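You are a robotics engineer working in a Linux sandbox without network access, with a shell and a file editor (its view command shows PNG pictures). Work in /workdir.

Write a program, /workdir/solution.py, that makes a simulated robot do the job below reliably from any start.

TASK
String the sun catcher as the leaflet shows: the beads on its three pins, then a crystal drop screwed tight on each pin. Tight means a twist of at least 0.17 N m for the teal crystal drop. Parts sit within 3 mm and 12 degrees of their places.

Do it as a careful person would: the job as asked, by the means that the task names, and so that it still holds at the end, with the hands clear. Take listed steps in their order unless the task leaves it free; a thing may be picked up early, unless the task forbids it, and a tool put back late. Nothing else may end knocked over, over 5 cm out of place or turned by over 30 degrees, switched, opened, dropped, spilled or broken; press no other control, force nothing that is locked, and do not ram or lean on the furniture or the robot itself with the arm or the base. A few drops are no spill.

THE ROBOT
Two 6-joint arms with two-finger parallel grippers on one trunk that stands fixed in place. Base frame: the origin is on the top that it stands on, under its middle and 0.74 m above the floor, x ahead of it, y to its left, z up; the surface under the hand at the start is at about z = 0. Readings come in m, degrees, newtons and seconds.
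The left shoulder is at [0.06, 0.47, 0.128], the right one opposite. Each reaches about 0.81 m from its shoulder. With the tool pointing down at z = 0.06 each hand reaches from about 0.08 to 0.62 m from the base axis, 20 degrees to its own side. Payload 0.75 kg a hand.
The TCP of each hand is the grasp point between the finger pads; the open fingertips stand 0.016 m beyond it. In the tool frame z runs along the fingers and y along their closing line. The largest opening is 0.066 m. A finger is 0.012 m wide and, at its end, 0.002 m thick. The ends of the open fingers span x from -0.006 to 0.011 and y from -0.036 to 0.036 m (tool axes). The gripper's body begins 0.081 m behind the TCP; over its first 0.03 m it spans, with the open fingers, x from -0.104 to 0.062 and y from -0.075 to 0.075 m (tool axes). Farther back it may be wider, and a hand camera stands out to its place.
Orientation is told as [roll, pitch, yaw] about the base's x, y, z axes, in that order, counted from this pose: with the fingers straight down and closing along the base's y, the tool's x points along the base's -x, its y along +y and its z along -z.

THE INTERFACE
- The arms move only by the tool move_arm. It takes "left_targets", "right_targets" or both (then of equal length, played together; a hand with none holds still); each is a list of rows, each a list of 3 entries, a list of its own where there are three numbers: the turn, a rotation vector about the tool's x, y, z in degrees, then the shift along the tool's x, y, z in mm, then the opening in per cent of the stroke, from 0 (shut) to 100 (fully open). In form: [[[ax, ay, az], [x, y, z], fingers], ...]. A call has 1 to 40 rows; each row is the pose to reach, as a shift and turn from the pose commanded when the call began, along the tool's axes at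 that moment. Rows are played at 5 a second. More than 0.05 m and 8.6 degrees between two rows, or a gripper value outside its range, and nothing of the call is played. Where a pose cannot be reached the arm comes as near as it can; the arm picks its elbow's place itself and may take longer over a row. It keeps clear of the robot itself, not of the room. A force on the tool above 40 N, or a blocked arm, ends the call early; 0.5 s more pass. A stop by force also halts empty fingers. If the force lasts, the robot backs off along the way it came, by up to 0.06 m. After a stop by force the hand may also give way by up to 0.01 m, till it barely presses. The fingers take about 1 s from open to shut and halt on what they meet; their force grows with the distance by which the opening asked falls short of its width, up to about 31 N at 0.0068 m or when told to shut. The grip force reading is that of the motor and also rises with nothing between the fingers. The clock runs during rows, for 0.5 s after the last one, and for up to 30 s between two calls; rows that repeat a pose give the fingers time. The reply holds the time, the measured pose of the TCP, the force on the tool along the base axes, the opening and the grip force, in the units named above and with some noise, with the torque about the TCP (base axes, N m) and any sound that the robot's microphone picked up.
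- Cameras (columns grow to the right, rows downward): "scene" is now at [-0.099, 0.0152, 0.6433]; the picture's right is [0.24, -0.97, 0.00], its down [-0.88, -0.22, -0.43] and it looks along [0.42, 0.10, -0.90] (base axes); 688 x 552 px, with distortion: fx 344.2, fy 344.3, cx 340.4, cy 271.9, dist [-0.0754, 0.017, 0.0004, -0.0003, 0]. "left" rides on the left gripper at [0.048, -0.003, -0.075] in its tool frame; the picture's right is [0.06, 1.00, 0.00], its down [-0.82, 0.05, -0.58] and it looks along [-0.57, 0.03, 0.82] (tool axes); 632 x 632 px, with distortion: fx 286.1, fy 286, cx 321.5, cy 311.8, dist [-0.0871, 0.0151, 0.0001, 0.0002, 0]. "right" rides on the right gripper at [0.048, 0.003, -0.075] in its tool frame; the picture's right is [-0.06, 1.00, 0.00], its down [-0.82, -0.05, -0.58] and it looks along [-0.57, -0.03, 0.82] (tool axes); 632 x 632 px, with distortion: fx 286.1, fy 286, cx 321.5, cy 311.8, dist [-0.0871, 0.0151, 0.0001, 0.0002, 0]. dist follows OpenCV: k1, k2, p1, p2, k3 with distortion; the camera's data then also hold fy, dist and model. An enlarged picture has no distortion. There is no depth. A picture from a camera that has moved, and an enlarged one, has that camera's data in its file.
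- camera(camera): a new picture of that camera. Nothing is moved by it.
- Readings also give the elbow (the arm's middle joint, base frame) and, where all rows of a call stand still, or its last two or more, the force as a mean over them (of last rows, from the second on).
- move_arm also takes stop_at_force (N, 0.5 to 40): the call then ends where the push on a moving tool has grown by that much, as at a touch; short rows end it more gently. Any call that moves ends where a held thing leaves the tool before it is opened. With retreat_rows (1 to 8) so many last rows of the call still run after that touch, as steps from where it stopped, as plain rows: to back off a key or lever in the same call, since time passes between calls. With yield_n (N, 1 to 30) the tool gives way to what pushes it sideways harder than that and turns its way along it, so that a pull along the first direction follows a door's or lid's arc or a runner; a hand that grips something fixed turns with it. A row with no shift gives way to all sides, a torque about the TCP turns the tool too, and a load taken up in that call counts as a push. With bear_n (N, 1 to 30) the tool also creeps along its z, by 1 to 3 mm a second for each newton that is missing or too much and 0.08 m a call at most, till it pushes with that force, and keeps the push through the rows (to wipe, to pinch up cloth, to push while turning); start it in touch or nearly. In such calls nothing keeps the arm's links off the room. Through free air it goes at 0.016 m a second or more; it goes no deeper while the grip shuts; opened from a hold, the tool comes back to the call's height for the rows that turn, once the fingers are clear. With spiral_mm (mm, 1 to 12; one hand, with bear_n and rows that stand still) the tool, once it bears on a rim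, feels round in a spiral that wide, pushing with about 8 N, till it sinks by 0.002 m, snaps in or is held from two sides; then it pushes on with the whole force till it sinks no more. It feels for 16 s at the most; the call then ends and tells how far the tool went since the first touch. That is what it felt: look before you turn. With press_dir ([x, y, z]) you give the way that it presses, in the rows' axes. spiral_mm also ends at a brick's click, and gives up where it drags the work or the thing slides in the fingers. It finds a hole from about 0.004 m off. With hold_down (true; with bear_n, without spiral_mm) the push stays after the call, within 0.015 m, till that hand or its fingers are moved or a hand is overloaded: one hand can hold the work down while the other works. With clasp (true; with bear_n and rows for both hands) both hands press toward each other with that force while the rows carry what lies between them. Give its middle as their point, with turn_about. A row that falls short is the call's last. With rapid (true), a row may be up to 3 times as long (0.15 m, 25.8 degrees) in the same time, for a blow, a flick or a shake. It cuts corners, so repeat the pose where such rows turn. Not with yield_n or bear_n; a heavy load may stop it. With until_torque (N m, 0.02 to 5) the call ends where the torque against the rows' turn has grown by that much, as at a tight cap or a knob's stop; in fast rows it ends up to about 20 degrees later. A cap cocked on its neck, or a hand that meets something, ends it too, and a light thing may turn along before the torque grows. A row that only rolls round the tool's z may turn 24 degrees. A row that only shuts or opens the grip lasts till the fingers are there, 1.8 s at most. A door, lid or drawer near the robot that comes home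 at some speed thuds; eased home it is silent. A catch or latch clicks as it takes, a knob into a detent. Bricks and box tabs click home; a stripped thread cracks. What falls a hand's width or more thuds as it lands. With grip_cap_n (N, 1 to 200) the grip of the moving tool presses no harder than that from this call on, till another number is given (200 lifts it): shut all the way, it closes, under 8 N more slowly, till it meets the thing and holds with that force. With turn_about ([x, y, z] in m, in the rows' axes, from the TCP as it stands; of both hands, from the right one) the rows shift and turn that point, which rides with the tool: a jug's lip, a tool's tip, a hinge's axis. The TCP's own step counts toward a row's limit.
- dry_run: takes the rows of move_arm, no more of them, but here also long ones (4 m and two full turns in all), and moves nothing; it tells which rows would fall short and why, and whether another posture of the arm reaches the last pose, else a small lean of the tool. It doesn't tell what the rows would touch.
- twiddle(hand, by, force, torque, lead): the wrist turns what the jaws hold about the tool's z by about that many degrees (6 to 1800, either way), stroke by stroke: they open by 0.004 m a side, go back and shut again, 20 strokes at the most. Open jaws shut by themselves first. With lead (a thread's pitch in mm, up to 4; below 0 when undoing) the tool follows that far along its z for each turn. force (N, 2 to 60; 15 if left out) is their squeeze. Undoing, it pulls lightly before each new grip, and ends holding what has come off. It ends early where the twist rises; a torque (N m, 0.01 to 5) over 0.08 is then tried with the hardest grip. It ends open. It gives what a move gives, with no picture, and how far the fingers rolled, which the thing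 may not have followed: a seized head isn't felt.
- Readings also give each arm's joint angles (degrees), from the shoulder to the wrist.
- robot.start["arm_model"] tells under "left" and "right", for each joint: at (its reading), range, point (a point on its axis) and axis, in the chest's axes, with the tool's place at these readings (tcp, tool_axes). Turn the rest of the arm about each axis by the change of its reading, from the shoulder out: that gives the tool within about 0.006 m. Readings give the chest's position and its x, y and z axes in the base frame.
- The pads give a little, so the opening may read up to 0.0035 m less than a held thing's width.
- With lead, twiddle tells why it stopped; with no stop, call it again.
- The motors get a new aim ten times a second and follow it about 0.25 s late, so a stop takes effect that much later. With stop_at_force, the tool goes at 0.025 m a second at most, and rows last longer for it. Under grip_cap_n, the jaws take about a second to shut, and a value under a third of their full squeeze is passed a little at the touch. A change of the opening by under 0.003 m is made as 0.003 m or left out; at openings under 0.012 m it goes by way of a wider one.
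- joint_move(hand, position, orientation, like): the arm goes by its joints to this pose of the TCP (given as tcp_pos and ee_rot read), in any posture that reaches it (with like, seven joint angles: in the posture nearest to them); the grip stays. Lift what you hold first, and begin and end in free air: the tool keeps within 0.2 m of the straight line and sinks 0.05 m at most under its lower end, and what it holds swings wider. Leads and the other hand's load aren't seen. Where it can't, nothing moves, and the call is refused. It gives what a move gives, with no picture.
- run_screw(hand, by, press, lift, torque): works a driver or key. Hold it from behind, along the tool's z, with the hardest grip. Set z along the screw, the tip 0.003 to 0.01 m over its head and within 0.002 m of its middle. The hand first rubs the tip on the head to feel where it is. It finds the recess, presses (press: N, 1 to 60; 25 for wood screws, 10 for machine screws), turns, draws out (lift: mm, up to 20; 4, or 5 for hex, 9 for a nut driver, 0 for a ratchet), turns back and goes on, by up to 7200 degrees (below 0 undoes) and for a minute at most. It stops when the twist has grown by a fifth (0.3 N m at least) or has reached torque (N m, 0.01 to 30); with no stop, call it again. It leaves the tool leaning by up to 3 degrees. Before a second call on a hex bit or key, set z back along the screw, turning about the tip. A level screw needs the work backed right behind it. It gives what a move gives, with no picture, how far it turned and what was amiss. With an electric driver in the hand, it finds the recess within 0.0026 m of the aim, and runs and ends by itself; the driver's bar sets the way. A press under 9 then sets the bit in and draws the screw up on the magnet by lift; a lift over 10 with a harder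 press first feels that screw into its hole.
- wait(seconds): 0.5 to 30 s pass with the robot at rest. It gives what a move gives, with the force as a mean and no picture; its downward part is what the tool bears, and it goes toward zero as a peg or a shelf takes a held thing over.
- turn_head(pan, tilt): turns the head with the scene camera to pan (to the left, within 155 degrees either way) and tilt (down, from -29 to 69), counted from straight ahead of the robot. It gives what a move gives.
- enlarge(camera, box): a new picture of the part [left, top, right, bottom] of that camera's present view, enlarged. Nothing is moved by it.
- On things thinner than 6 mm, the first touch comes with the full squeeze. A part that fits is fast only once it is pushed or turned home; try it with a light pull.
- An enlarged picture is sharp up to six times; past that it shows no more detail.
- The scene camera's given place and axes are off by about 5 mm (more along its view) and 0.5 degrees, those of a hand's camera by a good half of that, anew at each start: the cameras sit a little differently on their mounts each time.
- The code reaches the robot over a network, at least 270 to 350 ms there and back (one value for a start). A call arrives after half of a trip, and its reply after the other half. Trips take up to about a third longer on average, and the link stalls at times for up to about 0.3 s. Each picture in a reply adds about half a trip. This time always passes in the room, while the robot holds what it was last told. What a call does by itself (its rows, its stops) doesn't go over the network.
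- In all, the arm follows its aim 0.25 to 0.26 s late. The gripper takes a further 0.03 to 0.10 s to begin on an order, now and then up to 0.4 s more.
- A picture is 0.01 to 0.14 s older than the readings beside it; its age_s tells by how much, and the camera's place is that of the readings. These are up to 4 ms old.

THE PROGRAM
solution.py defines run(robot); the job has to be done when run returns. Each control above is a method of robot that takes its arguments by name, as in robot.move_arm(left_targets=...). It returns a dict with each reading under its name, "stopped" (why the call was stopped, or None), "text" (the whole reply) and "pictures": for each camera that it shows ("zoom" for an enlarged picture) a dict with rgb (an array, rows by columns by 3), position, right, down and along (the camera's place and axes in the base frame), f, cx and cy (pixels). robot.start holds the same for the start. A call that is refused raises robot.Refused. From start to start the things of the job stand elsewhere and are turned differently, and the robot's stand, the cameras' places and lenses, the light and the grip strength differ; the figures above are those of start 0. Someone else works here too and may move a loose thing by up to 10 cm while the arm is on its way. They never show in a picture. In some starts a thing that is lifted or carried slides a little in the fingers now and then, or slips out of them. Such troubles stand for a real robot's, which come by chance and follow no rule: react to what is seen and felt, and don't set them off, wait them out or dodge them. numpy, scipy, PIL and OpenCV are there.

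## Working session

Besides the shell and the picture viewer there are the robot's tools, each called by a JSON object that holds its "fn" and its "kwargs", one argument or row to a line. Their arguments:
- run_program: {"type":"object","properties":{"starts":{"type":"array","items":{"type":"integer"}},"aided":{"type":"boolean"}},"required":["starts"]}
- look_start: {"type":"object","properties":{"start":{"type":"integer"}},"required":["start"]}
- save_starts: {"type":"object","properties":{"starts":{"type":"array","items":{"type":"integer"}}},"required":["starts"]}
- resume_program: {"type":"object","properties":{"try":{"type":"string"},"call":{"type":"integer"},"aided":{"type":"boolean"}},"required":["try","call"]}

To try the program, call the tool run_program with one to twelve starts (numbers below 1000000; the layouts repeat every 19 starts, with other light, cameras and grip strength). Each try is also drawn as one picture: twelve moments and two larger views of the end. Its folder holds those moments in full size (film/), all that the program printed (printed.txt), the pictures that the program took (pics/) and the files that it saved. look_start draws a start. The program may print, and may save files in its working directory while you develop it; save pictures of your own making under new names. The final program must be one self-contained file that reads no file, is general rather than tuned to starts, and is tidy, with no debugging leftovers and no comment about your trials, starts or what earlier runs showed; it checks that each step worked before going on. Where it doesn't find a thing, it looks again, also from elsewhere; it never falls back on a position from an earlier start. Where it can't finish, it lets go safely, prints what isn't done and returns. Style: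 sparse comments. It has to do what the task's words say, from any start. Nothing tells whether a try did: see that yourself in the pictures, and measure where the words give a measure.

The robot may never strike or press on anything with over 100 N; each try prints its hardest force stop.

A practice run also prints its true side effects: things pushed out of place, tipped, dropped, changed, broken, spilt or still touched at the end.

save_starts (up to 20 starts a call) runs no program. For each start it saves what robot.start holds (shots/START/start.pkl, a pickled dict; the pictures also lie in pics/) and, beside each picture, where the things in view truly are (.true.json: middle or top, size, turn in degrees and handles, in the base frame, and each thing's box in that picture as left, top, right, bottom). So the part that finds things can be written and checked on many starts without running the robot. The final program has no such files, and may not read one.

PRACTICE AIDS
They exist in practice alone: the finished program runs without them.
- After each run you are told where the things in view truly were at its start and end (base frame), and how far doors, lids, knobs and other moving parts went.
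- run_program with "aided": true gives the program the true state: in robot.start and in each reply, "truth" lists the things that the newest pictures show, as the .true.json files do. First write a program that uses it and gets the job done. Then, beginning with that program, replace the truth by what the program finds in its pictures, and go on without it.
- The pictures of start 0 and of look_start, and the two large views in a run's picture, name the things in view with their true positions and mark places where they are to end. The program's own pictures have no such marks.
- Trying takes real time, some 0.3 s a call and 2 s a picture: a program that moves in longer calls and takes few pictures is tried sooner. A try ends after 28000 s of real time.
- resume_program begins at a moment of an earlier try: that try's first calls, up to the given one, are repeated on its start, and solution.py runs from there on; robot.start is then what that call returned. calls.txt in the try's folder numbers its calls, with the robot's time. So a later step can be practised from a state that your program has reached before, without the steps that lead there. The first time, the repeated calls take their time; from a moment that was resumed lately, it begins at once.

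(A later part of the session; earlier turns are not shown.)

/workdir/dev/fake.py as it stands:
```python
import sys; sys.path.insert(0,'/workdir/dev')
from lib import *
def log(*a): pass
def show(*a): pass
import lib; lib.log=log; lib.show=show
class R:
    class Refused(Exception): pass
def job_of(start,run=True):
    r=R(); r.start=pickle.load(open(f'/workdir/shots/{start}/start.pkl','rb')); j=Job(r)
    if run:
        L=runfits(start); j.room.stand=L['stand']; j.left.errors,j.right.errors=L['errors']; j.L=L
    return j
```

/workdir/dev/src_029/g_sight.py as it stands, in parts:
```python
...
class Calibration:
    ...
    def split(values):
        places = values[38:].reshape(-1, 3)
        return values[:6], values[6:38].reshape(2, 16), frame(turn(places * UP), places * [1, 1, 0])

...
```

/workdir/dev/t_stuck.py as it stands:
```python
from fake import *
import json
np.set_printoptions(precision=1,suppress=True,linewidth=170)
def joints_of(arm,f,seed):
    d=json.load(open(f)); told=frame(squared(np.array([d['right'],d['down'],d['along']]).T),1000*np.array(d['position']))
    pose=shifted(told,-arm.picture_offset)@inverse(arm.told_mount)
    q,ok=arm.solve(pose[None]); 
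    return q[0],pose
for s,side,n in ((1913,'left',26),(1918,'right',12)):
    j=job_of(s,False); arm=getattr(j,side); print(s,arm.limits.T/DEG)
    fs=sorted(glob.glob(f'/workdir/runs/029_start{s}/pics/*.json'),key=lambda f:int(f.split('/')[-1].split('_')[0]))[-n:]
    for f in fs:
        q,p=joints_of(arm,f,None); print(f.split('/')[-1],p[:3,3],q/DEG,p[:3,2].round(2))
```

View /workdir/view/a.png

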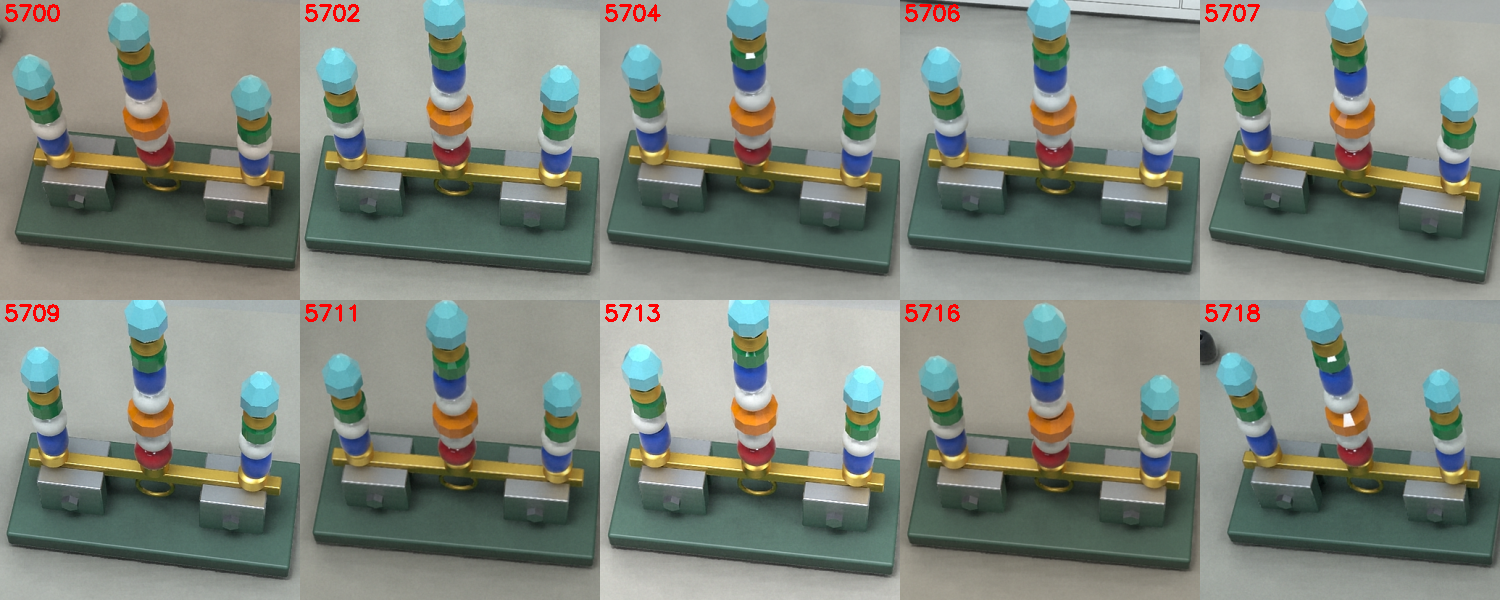

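{"fn": "run_program", "kwargs": {
  "starts": [5701,5703,5705,5708,5710,5712,5714,5715,5717]
}}

```text
start 5701: the program ran to its end; ended at 1548 s after 988 calls; force stops 0; side effects: none; picture: runs/036_start5701/film.png
truly, at the start (base frame, m): gold spacer bead middle [0.134, 0.33, 0.005], turned 146.0 degrees; blue barrel bead middle [0.245, 0.445, 0.01], turned -98.0 degrees; white pearl bead middle [0.35, 0.069, 0.008], turned 117.0 degrees; green faceted bead middle [0.343, 0.362, 0.008], turned 62.0 degrees; gold spacer bead middle [0.085, -0.049, 0.005], turned 123.0 degrees; red round bead middle [0.047, 0.119, 0.009], turned -114.0 degrees; white pearl bead middle [0.21, -0.077, 0.008], turned 59.0 degrees; orange faceted bead middle [0.2, 0.227, 0.01], turned -168.0 degrees; white pearl bead middle [0.331, 0.197, 0.008], turned -52.0 degrees; blue barrel bead middle [0.24, -0.141, 0.01], turned 47.0 degrees; green faceted bead middle [0.286, -0.104, 0.008], turned -169.0 degrees; gold spacer bead middle [0.241, -0.031, 0.005], turned -81.0 degrees; blue barrel bead middle [0.384, 0.145, 0.01], turned -99.0 degrees; white pearl bead middle [0.305, 0.097, 0.008], turned -89.0 degrees; green faceted bead middle [0.225, 0.267, 0.008], turned 73.0 degrees; teal crystal drop middle [0.154, -0.145, 0.01], turned 22.0 degrees
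truly, at the end (base frame, m): gold spacer bead middle [0.234, 0.111, 0.051], turned 150.0 degrees; blue barrel bead middle [0.235, 0.11, 0.132], turned -160.0 degrees; white pearl bead middle [0.234, 0.165, 0.083], turned 125.0 degrees; green faceted bead middle [0.236, 0.165, 0.098], turned 15.0 degrees; gold spacer bead middle [0.233, 0.056, 0.051], turned 61.0 degrees; red round bead middle [0.235, 0.11, 0.064], turned -100.0 degrees; white pearl bead middle [0.234, 0.056, 0.083], turned 1.0 degrees; orange faceted bead middle [0.235, 0.111, 0.097], turned 158.0 degrees; white pearl bead middle [0.235, 0.11, 0.08], turned -44.0 degrees; blue barrel bead middle [0.234, 0.055, 0.066], turned 114.0 degrees; green faceted bead middle [0.234, 0.055, 0.098], turned -111.0 degrees; gold spacer bead middle [0.236, 0.165, 0.051], turned 39.0 degrees; blue barrel bead middle [0.235, 0.164, 0.066], turned -86.0 degrees; white pearl bead middle [0.234, 0.111, 0.114], turned 176.0 degrees; green faceted bead middle [0.235, 0.11, 0.149], turned 56.0 degrees; teal crystal drop middle [0.234, 0.11, 0.175], turned -35.0 degrees
The left drop took a twist of 0.27 N m.
The right drop took a twist of 0.27 N m.
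The middle drop took a twist of 0.29 N m.
The sun catcher is strung and its drops are tight.

start 5703: the program ran to its end; ended at 1620 s after 1022 calls; force stops 0; side effects: none; picture: runs/036_start5703/film.png
truly, at the start (base frame, m): gold spacer bead middle [0.328, 0.341, 0.005], turned 51.0 degrees; blue barrel bead middle [0.413, 0.146, 0.01], turned 178.0 degrees; white pearl bead middle [0.117, -0.049, 0.008], turned -115.0 degrees; green faceted bead middle [0.434, -0.043, 0.008], turned 43.0 degrees; gold spacer bead middle [0.195, -0.073, 0.005], turned 22.0 degrees; red round bead middle [0.202, 0.208, 0.009], turned -133.0 degrees; white pearl bead middle [0.114, -0.146, 0.008], turned -76.0 degrees; orange faceted bead middle [0.387, 0.255, 0.01], turned 169.0 degrees; white pearl bead middle [0.459, -0.002, 0.008], turned -153.0 degrees; blue barrel bead middle [0.144, 0.01, 0.01], turned -136.0 degrees; green faceted bead middle [0.272, 0.365, 0.008], turned 28.0 degrees; gold spacer bead middle [0.241, 0.254, 0.005], turned -82.0 degrees; blue barrel bead middle [0.385, -0.219, 0.01], turned 82.0 degrees; white pearl bead middle [0.368, -0.179, 0.008], turned -105.0 degrees; green faceted bead middle [0.271, 0.209, 0.008], turned -139.0 degrees; teal crystal drop middle [0.155, 0.108, 0.01], turned 34.0 degrees
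truly, at the end (base frame, m): gold spacer bead middle [0.285, 0.116, 0.051], turned 70.0 degrees; blue barrel bead middle [0.283, 0.117, 0.066], turned 157.0 degrees; white pearl bead middle [0.281, 0.061, 0.08], turned -106.0 degrees; green faceted bead middle [0.278, 0.005, 0.098], turned 72.0 degrees; gold spacer bead middle [0.278, 0.006, 0.051], turned -51.0 degrees; red round bead middle [0.281, 0.061, 0.064], turned -77.0 degrees; white pearl bead middle [0.284, 0.115, 0.083], turned -80.0 degrees; orange faceted bead middle [0.282, 0.06, 0.097], turned 142.0 degrees; white pearl bead middle [0.281, 0.061, 0.114], turned -171.0 degrees; blue barrel bead middle [0.281, 0.061, 0.132], turned -125.0 degrees; green faceted bead middle [0.284, 0.115, 0.098], turned -5.0 degrees; gold spacer bead middle [0.28, 0.061, 0.051], turned -85.0 degrees; blue barrel bead middle [0.278, 0.005, 0.066], turned 141.0 degrees; white pearl bead middle [0.278, 0.006, 0.083], turned -30.0 degrees; green faceted bead middle [0.281, 0.061, 0.149], turned -159.0 degrees; teal crystal drop middle [0.279, 0.006, 0.124], turned 69.0 degrees
The left drop took a twist of 0.27 N m.
The right drop took a twist of 0.27 N m.
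The middle drop took a twist of 0.28 N m.
The sun catcher is strung and its drops are tight.

start 5705: the program ran to its end; ended at 1513 s after 1019 calls; force stops 0; side effects: none; picture: runs/036_start5705/film.png
truly, at the start (base frame, m): gold spacer bead middle [0.23, 0.27, 0.005], turned 50.0 degrees; blue barrel bead middle [0.202, 0.317, 0.01], turned 89.0 degrees; white pearl bead middle [0.194, 0.071, 0.008], turned 25.0 degrees; green faceted bead middle [0.268, 0.441, 0.008], turned 43.0 degrees; gold spacer bead middle [0.265, -0.169, 0.005], turned -103.0 degrees; red round bead middle [0.361, 0.115, 0.009], turned -157.0 degrees; white pearl bead middle [0.067, 0.108, 0.008], turned -25.0 degrees; orange faceted bead middle [0.298, 0.392, 0.01], turned 40.0 degrees; white pearl bead middle [0.297, 0.041, 0.008], turned 145.0 degrees; blue barrel bead middle [0.155, 0.165, 0.01], turned -18.0 degrees; green faceted bead middle [0.26, 0.345, 0.008], turned -17.0 degrees; gold spacer bead middle [0.163, 0.403, 0.005], turned -145.0 degrees; blue barrel bead middle [0.415, -0.083, 0.01], turned -39.0 degrees; white pearl bead middle [0.432, 0.277, 0.008], turned -83.0 degrees; green faceted bead middle [0.205, 0.203, 0.008], turned -110.0 degrees; teal crystal drop middle [0.341, -0.053, 0.01], turned -84.0 degrees
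truly, at the end (base frame, m): gold spacer bead middle [0.286, 0.161, 0.051], turned 86.0 degrees; blue barrel bead middle [0.285, 0.159, 0.132], turned 100.0 degrees; white pearl bead middle [0.285, 0.159, 0.114], turned 36.0 degrees; green faceted bead middle [0.283, 0.105, 0.098], turned -6.0 degrees; gold spacer bead middle [0.284, 0.105, 0.051], turned -46.0 degrees; red round bead middle [0.285, 0.161, 0.064], turned -180.0 degrees; white pearl bead middle [0.285, 0.16, 0.08], turned -22.0 degrees; orange faceted bead middle [0.285, 0.16, 0.097], turned 8.0 degrees; white pearl bead middle [0.283, 0.105, 0.083], turned 107.0 degrees; blue barrel bead middle [0.286, 0.215, 0.066], turned 7.0 degrees; green faceted bead middle [0.285, 0.16, 0.149], turned -54.0 degrees; gold spacer bead middle [0.287, 0.215, 0.051], turned -50.0 degrees; blue barrel bead middle [0.283, 0.106, 0.066], turned -15.0 degrees; white pearl bead middle [0.287, 0.216, 0.083], turned -136.0 degrees; green faceted bead middle [0.287, 0.214, 0.098], turned -144.0 degrees; teal crystal drop middle [0.285, 0.16, 0.175], turned -79.0 degrees
Trouble: a orange part is not where it was seen.
The left drop took a twist of 0.29 N m.
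The right drop took a twist of 0.31 N m.
The middle drop took a twist of 0.32 N m.
The sun catcher is strung and its drops are tight.

start 5708: the program ran to its end; ended at 1647 s after 1031 calls; force stops 0; side effects: none; picture: runs/036_start5708/film.png
truly, at the start (base frame, m): gold spacer bead middle [0.151, 0.187, 0.005], turned 71.0 degrees; blue barrel bead middle [0.217, 0.005, 0.01], turned -79.0 degrees; white pearl bead middle [0.371, 0.089, 0.008], turned -153.0 degrees; green faceted bead middle [0.312, 0.221, 0.008], turned 47.0 degrees; gold spacer bead middle [0.282, -0.22, 0.005], turned -81.0 degrees; red round bead middle [0.329, 0.178, 0.009], turned 78.0 degrees; white pearl bead middle [0.169, -0.273, 0.008], turned 101.0 degrees; orange faceted bead middle [0.347, -0.12, 0.01], turned -159.0 degrees; white pearl bead middle [0.118, 0.127, 0.008], turned -6.0 degrees; blue barrel bead middle [0.216, 0.074, 0.01], turned 76.0 degrees; green faceted bead middle [0.358, 0.008, 0.008], turned 134.0 degrees; gold spacer bead middle [0.399, 0.31, 0.005], turned 115.0 degrees; blue barrel bead middle [0.116, -0.107, 0.01], turned -109.0 degrees; white pearl bead middle [0.291, -0.053, 0.008], turned 102.0 degrees; green faceted bead middle [0.272, 0.185, 0.008], turned 111.0 degrees; teal crystal drop middle [0.145, -0.052, 0.01], turned -127.0 degrees
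truly, at the end (base frame, m): gold spacer bead middle [0.286, 0.06, 0.051], turned 80.0 degrees; blue barrel bead middle [0.287, 0.115, 0.066], turned 93.0 degrees; white pearl bead middle [0.285, 0.059, 0.114], turned 175.0 degrees; green faceted bead middle [0.287, 0.115, 0.098], turned 27.0 degrees; gold spacer bead middle [0.283, 0.005, 0.051], turned -49.0 degrees; red round bead middle [0.285, 0.059, 0.064], turned 81.0 degrees; white pearl bead middle [0.284, 0.005, 0.083], turned 151.0 degrees; orange faceted bead middle [0.286, 0.06, 0.097], turned -159.0 degrees; white pearl bead middle [0.285, 0.06, 0.08], turned 39.0 degrees; blue barrel bead middle [0.286, 0.06, 0.132], turned 163.0 degrees; green faceted bead middle [0.284, 0.006, 0.098], turned 103.0 degrees; gold spacer bead middle [0.286, 0.116, 0.051], turned -154.0 degrees; blue barrel bead middle [0.284, 0.005, 0.066], turned -14.0 degrees; white pearl bead middle [0.287, 0.115, 0.083], turned 91.0 degrees; green faceted bead middle [0.286, 0.06, 0.149], turned 92.0 degrees; teal crystal drop middle [0.285, 0.06, 0.175], turned -17.0 degrees
The left drop took a twist of 0.29 N m.
The right drop took a twist of 0.26 N m.
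The middle drop took a twist of 0.30 N m.
The sun catcher is strung and its drops are tight.

start 5710: the program ran to its end; ended at 1904 s after 1209 calls; force stops 0; side effects: none; picture: runs/036_start5710/film.png
truly, at the start (base frame, m): gold spacer bead middle [0.298, 0.223, 0.005], turned -27.0 degrees; blue barrel bead middle [0.355, 0.015, 0.01], turned -12.0 degrees; white pearl bead middle [0.127, -0.06, 0.008], turned -175.0 degrees; green faceted bead middle [0.181, 0.249, 0.008], turned 121.0 degrees; gold spacer bead middle [0.416, -0.031, 0.005], turned 65.0 degrees; red round bead middle [0.402, 0.024, 0.009], turned 150.0 degrees; white pearl bead middle [0.201, -0.111, 0.008], turned -145.0 degrees; orange faceted bead middle [0.157, 0.166, 0.01], turned -137.0 degrees; white pearl bead middle [0.042, -0.101, 0.008], turned 38.0 degrees; blue barrel bead middle [0.257, -0.14, 0.01], turned -137.0 degrees; green faceted bead middle [0.397, 0.132, 0.008], turned -62.0 degrees; gold spacer bead middle [0.316, 0.437, 0.005], turned 44.0 degrees; blue barrel bead middle [0.401, -0.257, 0.01], turned -165.0 degrees; white pearl bead middle [0.296, -0.23, 0.008], turned 91.0 degrees; green faceted bead middle [0.236, 0.192, 0.008], turned -39.0 degrees; teal crystal drop middle [0.343, -0.195, 0.01], turned -95.0 degrees
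truly, at the end (base frame, m): gold spacer bead middle [0.285, 0.06, 0.051], turned -52.0 degrees; blue barrel bead middle [0.285, 0.06, 0.132], turned -50.0 degrees; white pearl bead middle [0.286, 0.061, 0.08], turned -97.0 degrees; green faceted bead middle [0.285, 0.06, 0.149], turned 130.0 degrees; gold spacer bead middle [0.284, 0.005, 0.051], turned -52.0 degrees; red round bead middle [0.286, 0.06, 0.064], turned 131.0 degrees; white pearl bead middle [0.286, 0.06, 0.114], turned -137.0 degrees; orange faceted bead middle [0.286, 0.061, 0.097], turned -120.0 degrees; white pearl bead middle [0.287, 0.115, 0.083], turned 122.0 degrees; blue barrel bead middle [0.288, 0.116, 0.066], turned -61.0 degrees; green faceted bead middle [0.284, 0.005, 0.098], turned -79.0 degrees; gold spacer bead middle [0.288, 0.115, 0.051], turned 105.0 degrees; blue barrel bead middle [0.284, 0.005, 0.066], turned -104.0 degrees; white pearl bead middle [0.284, 0.006, 0.083], turned 164.0 degrees; green faceted bead middle [0.287, 0.115, 0.098], turned -58.0 degrees; teal crystal drop middle [0.285, 0.06, 0.175], turned 46.0 degrees
The left drop took a twist of 0.26 N m.
The right drop took a twist of 0.27 N m.
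The middle drop took a twist of 0.28 N m.
The sun catcher is strung and its drops are tight.

start 5712: the program ran to its end; ended at 1636 s after 1033 calls; force stops 0; side effects: none; picture: runs/036_start5712/film.png
truly, at the start (base frame, m): gold spacer bead middle [0.214, 0.014, 0.005], turned -75.0 degrees; blue barrel bead middle [0.41, 0.368, 0.01], turned -120.0 degrees; white pearl bead middle [0.408, -0.23, 0.008], turned -63.0 degrees; green faceted bead middle [0.185, -0.046, 0.008], turned -61.0 degrees; gold spacer bead middle [0.209, -0.12, 0.005], turned -85.0 degrees; red round bead middle [0.31, 0.267, 0.009], turned 125.0 degrees; white pearl bead middle [0.191, 0.094, 0.008], turned 67.0 degrees; orange faceted bead middle [0.251, 0.288, 0.01], turned -165.0 degrees; white pearl bead middle [0.196, -0.182, 0.008], turned -126.0 degrees; blue barrel bead middle [0.371, 0.004, 0.01], turned -166.0 degrees; green faceted bead middle [0.163, 0.203, 0.008], turned 151.0 degrees; gold spacer bead middle [0.429, 0.248, 0.005], turned 179.0 degrees; blue barrel bead middle [0.361, -0.123, 0.01], turned -170.0 degrees; white pearl bead middle [0.411, -0.08, 0.008], turned -141.0 degrees; green faceted bead middle [0.101, 0.048, 0.008], turned -88.0 degrees; teal crystal drop middle [0.15, -0.12, 0.01], turned -159.0 degrees
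truly, at the end (base frame, m): gold spacer bead middle [0.284, 0.061, 0.051], turned -13.0 degrees; blue barrel bead middle [0.285, 0.06, 0.132], turned -169.0 degrees; white pearl bead middle [0.283, 0.006, 0.083], turned -24.0 degrees; green faceted bead middle [0.283, 0.005, 0.098], turned -51.0 degrees; gold spacer bead middle [0.283, 0.005, 0.051], turned 156.0 degrees; red round bead middle [0.285, 0.061, 0.064], turned 90.0 degrees; white pearl bead middle [0.285, 0.06, 0.08], turned 83.0 degrees; orange faceted bead middle [0.284, 0.062, 0.097], turned 172.0 degrees; white pearl bead middle [0.286, 0.116, 0.083], turned -69.0 degrees; blue barrel bead middle [0.287, 0.116, 0.066], turned -170.0 degrees; green faceted bead middle [0.285, 0.06, 0.149], turned 146.0 degrees; gold spacer bead middle [0.287, 0.116, 0.051], turned -80.0 degrees; blue barrel bead middle [0.282, 0.005, 0.066], turned -143.0 degrees; white pearl bead middle [0.284, 0.06, 0.114], turned -149.0 degrees; green faceted bead middle [0.286, 0.116, 0.098], turned -33.0 degrees; teal crystal drop middle [0.285, 0.061, 0.175], turned -107.0 degrees
The left drop took a twist of 0.27 N m.
The right drop took a twist of 0.27 N m.
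The middle drop took a twist of 0.30 N m.
The sun catcher is strung and its drops are tight.

start 5714: the program ran to its end; ended at 1493 s after 941 calls; force stops 0; side effects: sc drop0 is still touched; picture: runs/036_start5714/film.png
truly, at the start (base frame, m): gold spacer bead middle [0.21, 0.308, 0.005], turned 23.0 degrees; blue barrel bead middle [0.242, 0.204, 0.01], turned 86.0 degrees; white pearl bead middle [0.211, -0.141, 0.008], turned -144.0 degrees; green faceted bead middle [0.282, 0.308, 0.008], turned 75.0 degrees; gold spacer bead middle [0.194, -0.228, 0.005], turned -21.0 degrees; red round bead middle [0.443, 0.287, 0.009], turned -111.0 degrees; white pearl bead middle [0.287, -0.125, 0.008], turned 89.0 degrees; orange faceted bead middle [0.194, 0.071, 0.01], turned -66.0 degrees; white pearl bead middle [0.402, -0.194, 0.008], turned -141.0 degrees; blue barrel bead middle [0.272, -0.199, 0.01], turned -77.0 degrees; green faceted bead middle [0.404, 0.06, 0.008], turned 137.0 degrees; gold spacer bead middle [0.365, 0.387, 0.005], turned 115.0 degrees; blue barrel bead middle [0.359, 0.015, 0.01], turned 104.0 degrees; white pearl bead middle [0.258, -0.279, 0.008], turned -171.0 degrees; green faceted bead middle [0.133, 0.087, 0.008], turned -54.0 degrees; teal crystal drop middle [0.384, -0.121, 0.01], turned 76.0 degrees
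truly, at the end (base frame, m): gold spacer bead middle [0.285, 0.06, 0.051], turned 10.0 degrees; blue barrel bead middle [0.285, 0.061, 0.132], turned 56.0 degrees; white pearl bead middle [0.285, 0.061, 0.114], turned -130.0 degrees; green faceted bead middle [0.284, 0.061, 0.149], turned 41.0 degrees; gold spacer bead middle [0.284, 0.005, 0.051], turned 41.0 degrees; red round bead middle [0.285, 0.061, 0.064], turned -91.0 degrees; white pearl bead middle [0.285, 0.06, 0.08], turned 152.0 degrees; orange faceted bead middle [0.284, 0.061, 0.097], turned -70.0 degrees; white pearl bead middle [0.286, 0.115, 0.083], turned 31.0 degrees; blue barrel bead middle [0.285, 0.005, 0.066], turned -4.0 degrees; green faceted bead middle [0.285, 0.006, 0.098], turned -134.0 degrees; gold spacer bead middle [0.285, 0.116, 0.051], turned 179.0 degrees; blue barrel bead middle [0.286, 0.115, 0.066], turned 135.0 degrees; white pearl bead middle [0.285, 0.006, 0.083], turned -95.0 degrees; green faceted bead middle [0.285, 0.115, 0.098], turned 82.0 degrees; teal crystal drop middle [0.377, -0.143, 0.048], turned -29.0 degrees
Trouble: a green part is not where it was seen.
The left drop took a twist of 0.28 N m.
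The right drop took a twist of 0.29 N m.
Trouble: there is no place to put the teal part.
Trouble: there is no place to put the teal part.
Trouble: there is no place to put the teal part.
Trouble: there is no place to put the teal part.
Trouble: there is no place to put the teal part.
Trouble: there is no place to put the teal part.
Trouble: there is no place to put the teal part.
Trouble: there is no place to put the teal part.
Trouble: there is no place to put the teal part.
Trouble: there is no place to put the teal part.
Trouble: there is no place to put the teal part.
Trouble: there is no place to put the teal part.
Trouble: there is no place to put the teal part.
Trouble: there is no place to put the teal part.
Trouble: there is no place to put the teal part.
Trouble: there is no place to put the teal part.
Trouble: there is no place to put the teal part.
Trouble: there is no place to put the teal part.
Trouble: there is no place to put the teal part.
Trouble: there is no place to put the teal part.
Trouble: there is no place to put the teal part.
Trouble: there is no place to put the teal part.
Trouble: there is no place to put the teal part.
Trouble: there is no place to put the teal part.
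Not done: the hands are not clear.
Not done: the middle pin lacks its tight drop.

start 5715: the program ran to its end; ended at 1609 s after 1037 calls; force stops 0; side effects: none; picture: runs/036_start5715/film.png
truly, at the start (base frame, m): gold spacer bead middle [0.355, 0.355, 0.005], turned -123.0 degrees; blue barrel bead middle [0.266, 0.442, 0.01], turned 10.0 degrees; white pearl bead middle [0.266, 0.236, 0.008], turned 90.0 degrees; green faceted bead middle [0.311, 0.269, 0.008], turned -96.0 degrees; gold spacer bead middle [0.358, 0.138, 0.005], turned 137.0 degrees; red round bead middle [0.085, 0.086, 0.009], turned 90.0 degrees; white pearl bead middle [0.395, 0.0, 0.008], turned -94.0 degrees; orange faceted bead middle [0.104, 0.135, 0.01], turned -176.0 degrees; white pearl bead middle [0.176, -0.085, 0.008], turned -16.0 degrees; blue barrel bead middle [0.401, -0.078, 0.01], turned -171.0 degrees; green faceted bead middle [0.194, 0.143, 0.008], turned 34.0 degrees; gold spacer bead middle [0.363, 0.065, 0.005], turned -25.0 degrees; blue barrel bead middle [0.326, -0.171, 0.01], turned -24.0 degrees; white pearl bead middle [0.424, -0.119, 0.008], turned -60.0 degrees; green faceted bead middle [0.186, 0.344, 0.008], turned 164.0 degrees; teal crystal drop middle [0.254, -0.074, 0.01], turned -170.0 degrees
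truly, at the end (base frame, m): gold spacer bead middle [0.284, 0.11, 0.051], turned -165.0 degrees; blue barrel bead middle [0.286, 0.111, 0.132], turned -37.0 degrees; white pearl bead middle [0.284, 0.111, 0.08], turned 61.0 degrees; green faceted bead middle [0.286, 0.165, 0.098], turned -114.0 degrees; gold spacer bead middle [0.287, 0.166, 0.051], turned -179.0 degrees; red round bead middle [0.286, 0.111, 0.064], turned 116.0 degrees; white pearl bead middle [0.285, 0.11, 0.114], turned -99.0 degrees; orange faceted bead middle [0.285, 0.11, 0.097], turned -145.0 degrees; white pearl bead middle [0.286, 0.165, 0.083], turned 46.0 degrees; blue barrel bead middle [0.287, 0.166, 0.066], turned -76.0 degrees; green faceted bead middle [0.284, 0.056, 0.098], turned 122.0 degrees; gold spacer bead middle [0.284, 0.056, 0.051], turned -95.0 degrees; blue barrel bead middle [0.284, 0.056, 0.066], turned 22.0 degrees; white pearl bead middle [0.285, 0.055, 0.083], turned 4.0 degrees; green faceted bead middle [0.285, 0.111, 0.149], turned 143.0 degrees; teal crystal drop middle [0.285, 0.111, 0.175], turned 174.0 degrees
The left drop took a twist of 0.27 N m.
The right drop took a twist of 0.29 N m.
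The middle drop took a twist of 0.28 N m.
The sun catcher is strung and its drops are tight.

start 5717: the program ran to its end; ended at 1484 s after 963 calls; force stops 0; side effects: none; picture: runs/036_start5717/film.png
truly, at the start (base frame, m): gold spacer bead middle [0.166, 0.325, 0.005], turned -162.0 degrees; blue barrel bead middle [0.275, 0.18, 0.01], turned -9.0 degrees; white pearl bead middle [0.202, 0.055, 0.008], turned 54.0 degrees; green faceted bead middle [0.372, 0.374, 0.008], turned 142.0 degrees; gold spacer bead middle [0.057, -0.091, 0.005], turned -73.0 degrees; red round bead middle [0.414, 0.01, 0.009], turned -106.0 degrees; white pearl bead middle [0.227, -0.152, 0.008], turned -81.0 degrees; orange faceted bead middle [0.236, 0.306, 0.01], turned 91.0 degrees; white pearl bead middle [0.126, -0.046, 0.008], turned 98.0 degrees; blue barrel bead middle [0.445, 0.128, 0.01], turned -173.0 degrees; green faceted bead middle [0.109, 0.12, 0.008], turned -103.0 degrees; gold spacer bead middle [0.243, 0.382, 0.005], turned -58.0 degrees; blue barrel bead middle [0.341, -0.262, 0.01], turned -70.0 degrees; white pearl bead middle [0.207, 0.122, 0.008], turned -165.0 degrees; green faceted bead middle [0.107, 0.001, 0.008], turned -81.0 degrees; teal crystal drop middle [0.292, -0.157, 0.01], turned -173.0 degrees
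truly, at the end (base frame, m): gold spacer bead middle [0.283, 0.061, 0.051], turned -126.0 degrees; blue barrel bead middle [0.283, 0.06, 0.132], turned -30.0 degrees; white pearl bead middle [0.282, 0.061, 0.114], turned 128.0 degrees; green faceted bead middle [0.285, 0.116, 0.098], turned 93.0 degrees; gold spacer bead middle [0.282, 0.005, 0.051], turned -118.0 degrees; red round bead middle [0.283, 0.061, 0.064], turned -114.0 degrees; white pearl bead middle [0.282, 0.005, 0.083], turned -14.0 degrees; orange faceted bead middle [0.282, 0.061, 0.097], turned 73.0 degrees; white pearl bead middle [0.285, 0.116, 0.083], turned 126.0 degrees; blue barrel bead middle [0.286, 0.116, 0.066], turned 151.0 degrees; green faceted bead middle [0.282, 0.061, 0.149], turned -94.0 degrees; gold spacer bead middle [0.286, 0.116, 0.051], turned 20.0 degrees; blue barrel bead middle [0.282, 0.006, 0.066], turned -28.0 degrees; white pearl bead middle [0.283, 0.06, 0.08], turned -84.0 degrees; green faceted bead middle [0.282, 0.005, 0.098], turned -116.0 degrees; teal crystal drop middle [0.283, 0.061, 0.175], turned -164.0 degrees
The left drop took a twist of 0.30 N m.
The right drop took a twist of 0.26 N m.
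The middle drop took a twist of 0.27 N m.
The sun catcher is strung and its drops are tight.
```

```bash
cd /workdir; sed -i 's/^for s,side,n in .*/for s,side,n in ((5714,"right",7),):/; s/runs\/029_start/runs\/036_start/; s/job_of(s,False)/job_of(14,False)/' dev/t_stuck.py; cd dev; python3 t_stuck.py; cd ..; python3 - <<'E'
import cv2,glob,numpy as np
fs=sorted(glob.glob('runs/036_start5714/pics/*.png'),key=lambda f:int(f.split('/')[-1].split('_')[0]))[-3:]
fs.append(sorted(glob.glob('runs/036_start5714/film/*.png'))[-1]); print(fs)
cv2.imwrite('view/a.png',np.hstack([cv2.resize(cv2.imread(f),(340,340)) for f in fs]))
E
```

```text
5714 [[-171. -100.   25. -171.    7. -171.]
 [ 171.   66.  174.  171.  122.  171.]]
981_zoom.json [-43.9   9.  573.8] [123.4  28.4  22.9 -40.4 148.3 -83.5] [ 0.9  0.1 -0.4]
982_zoom.json [-43.9   9.  573.8] [123.4  28.4  22.9 -40.4 148.3 -83.5] [ 0.9  0.1 -0.4]
986_right.json [ 383.7 -115.7   64.1] [47.5 28.7 80.5  0.3 70.7  0.7] [-0.  0. -1.]
987_zoom.json [ 383.9 -115.6   64.4] [47.5 28.7 80.5  0.3 70.7  0.7] [-0.  0. -1.]
991_right.json [ 379.  -150.8   55.3] [  32.7   12.8  121.5   72.2   30.5 -105.1] [ 0.2  0.7 -0.7]
992_zoom.json [ 379.  -150.7   55.4] [  32.7   12.8  121.5   72.1   30.5 -105.1] [ 0.2  0.7 -0.7]
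1001_zoom.json [ 378.4 -151.1   57.7] [  33.    12.1  122.    72.2   29.6 -104.4] [ 0.2  0.7 -0.7]
['runs/036_start5714/pics/991_right.png', 'runs/036_start5714/pics/992_zoom.png', 'runs/036_start5714/pics/1001_zoom.png', 'runs/036_start5714/film/11_1493s.png']
```

View /workdir/view/a.png

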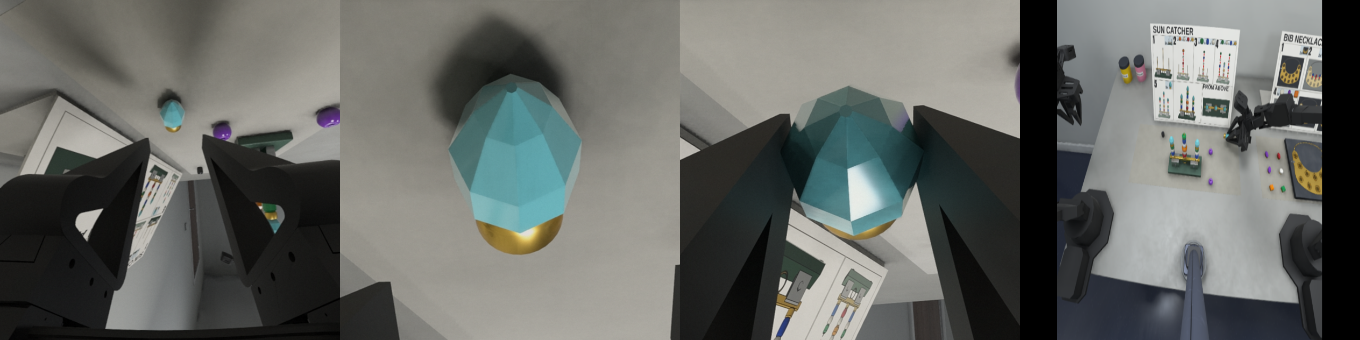

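```bash
cd /workdir && ls dev src && cmp solution.py dev/final_035.py && wc -l src/*.py && cat dev/t_stuck2.py && cat dev/fake.py
```

```text
dev:
ba9.pkl
base0.py
beads0.py
build.sh
cal0.py
cam.py
col0.py
debug.py
ed.py
ends.py
exp1.py
exp10.py
exp11.py
exp12.py
exp13.py
exp14.py
exp2.py
exp3.py
exp4.py
exp5.py
exp6.py
exp7.py
exp8.py
exp9.py
fake.py
final_026.py
final_029.py
final_035.py
finger0.py
finger1.py
fits.py
hand0.py
kin0.py
lag0.py
lag1.py
lib.py
logs.py
mont.py
obs9.pkl
p.sh
sfm0.py
shape0.py
shape1.py
shape2.py
shape3.py
shape4.py
shape5.py
shape6.py
sig.py
src_013
src_017
src_019
src_025
src_026
src_029
stand0.py
stand1.py
stand_par.pkl
t2.py
t_arm.py
t_bore.py
t_drop.py
t_dry.py
t_dry2.py
t_dry3.py
t_dry4.py
t_dry5.py
t_dry6.py
t_dry7.py
t_feas.py
t_feas2.py
t_fing.py
t_fing2.py
t_flat.py
t_g.py
t_head.py
t_jar.py
t_moved.py
t_ph.py
t_plate.py
t_stuck.py
t_stuck2.py
t_way.py
t_white.py
t_white2.py
t_white3.py
top0.py
y_left.pkl
y_right.pkl

src:
a_geom.py
b_fit.py
c_shapes.py
d_arm.py
e_plan.py
f_room.py
g_sight.py
h_job.py
i_job.py
  100 src/a_geom.py
  232 src/b_fit.py
   58 src/c_shapes.py
  264 src/d_arm.py
  128 src/e_plan.py
  179 src/f_room.py
  154 src/g_sight.py
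  236 src/h_job.py
  514 src/i_job.py
 1865 total
from fake import *
np.set_printoptions(precision=1,suppress=True,linewidth=170)
j=job_of(1913,False); l=j.left
j.room.stand=frame(turn(UP*1.5*DEG),[283.5,59,0]); j.room.strung=[list(STRINGS[0]),list(STRINGS[1])+[DROP],list(STRINGS[2])+[DROP]]
j.room.things=[Thing('teal',np.array([47,-73,10.])),Thing('purple',np.array([235,-66,9.]))]
l.opening=l.width=36
balls=j.room.balls()
goal=l.solve(frame(DOWNWARD,[250,480,230]))[0]
for q in ([74.7,39.4,75.6,43.7,69.9,-104.5],[74.7,39.8,75.2,42.1,70.,76.5]):
  for d in (0,22):
    a=np.array(q)*DEG; a=l.solve(backed(l.tool(a),-d),a)[0]; l.joints=a
    print(d,l.tool(a)[:3,3],clearance(l,a[None],36,balls),clearance(l,a[None],36,j.room.balls(j.room.things[0])),len(list(find_ways(l,goal,balls))))
    for b in (10,20,40,60,80,120,160,200):
        q2,ok=l.solve(backed(l.tool(a),b),a); print('  ',b,ok,q2/DEG,clearance(l,q2[None],36,balls))
import sys; sys.path.insert(0,'/workdir/dev')
from lib import *
def log(*a): pass
def show(*a): pass
import lib; lib.log=log; lib.show=show
class R:
    class Refused(Exception): pass
def job_of(start,run=True):
    r=R(); r.start=pickle.load(open(f'/workdir/shots/{start}/start.pkl','rb')); j=Job(r)
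    if run:
        L=runfits(start); j.room.stand=L['stand']; j.left.errors,j.right.errors=L['errors']; j.L=L
    return j
```

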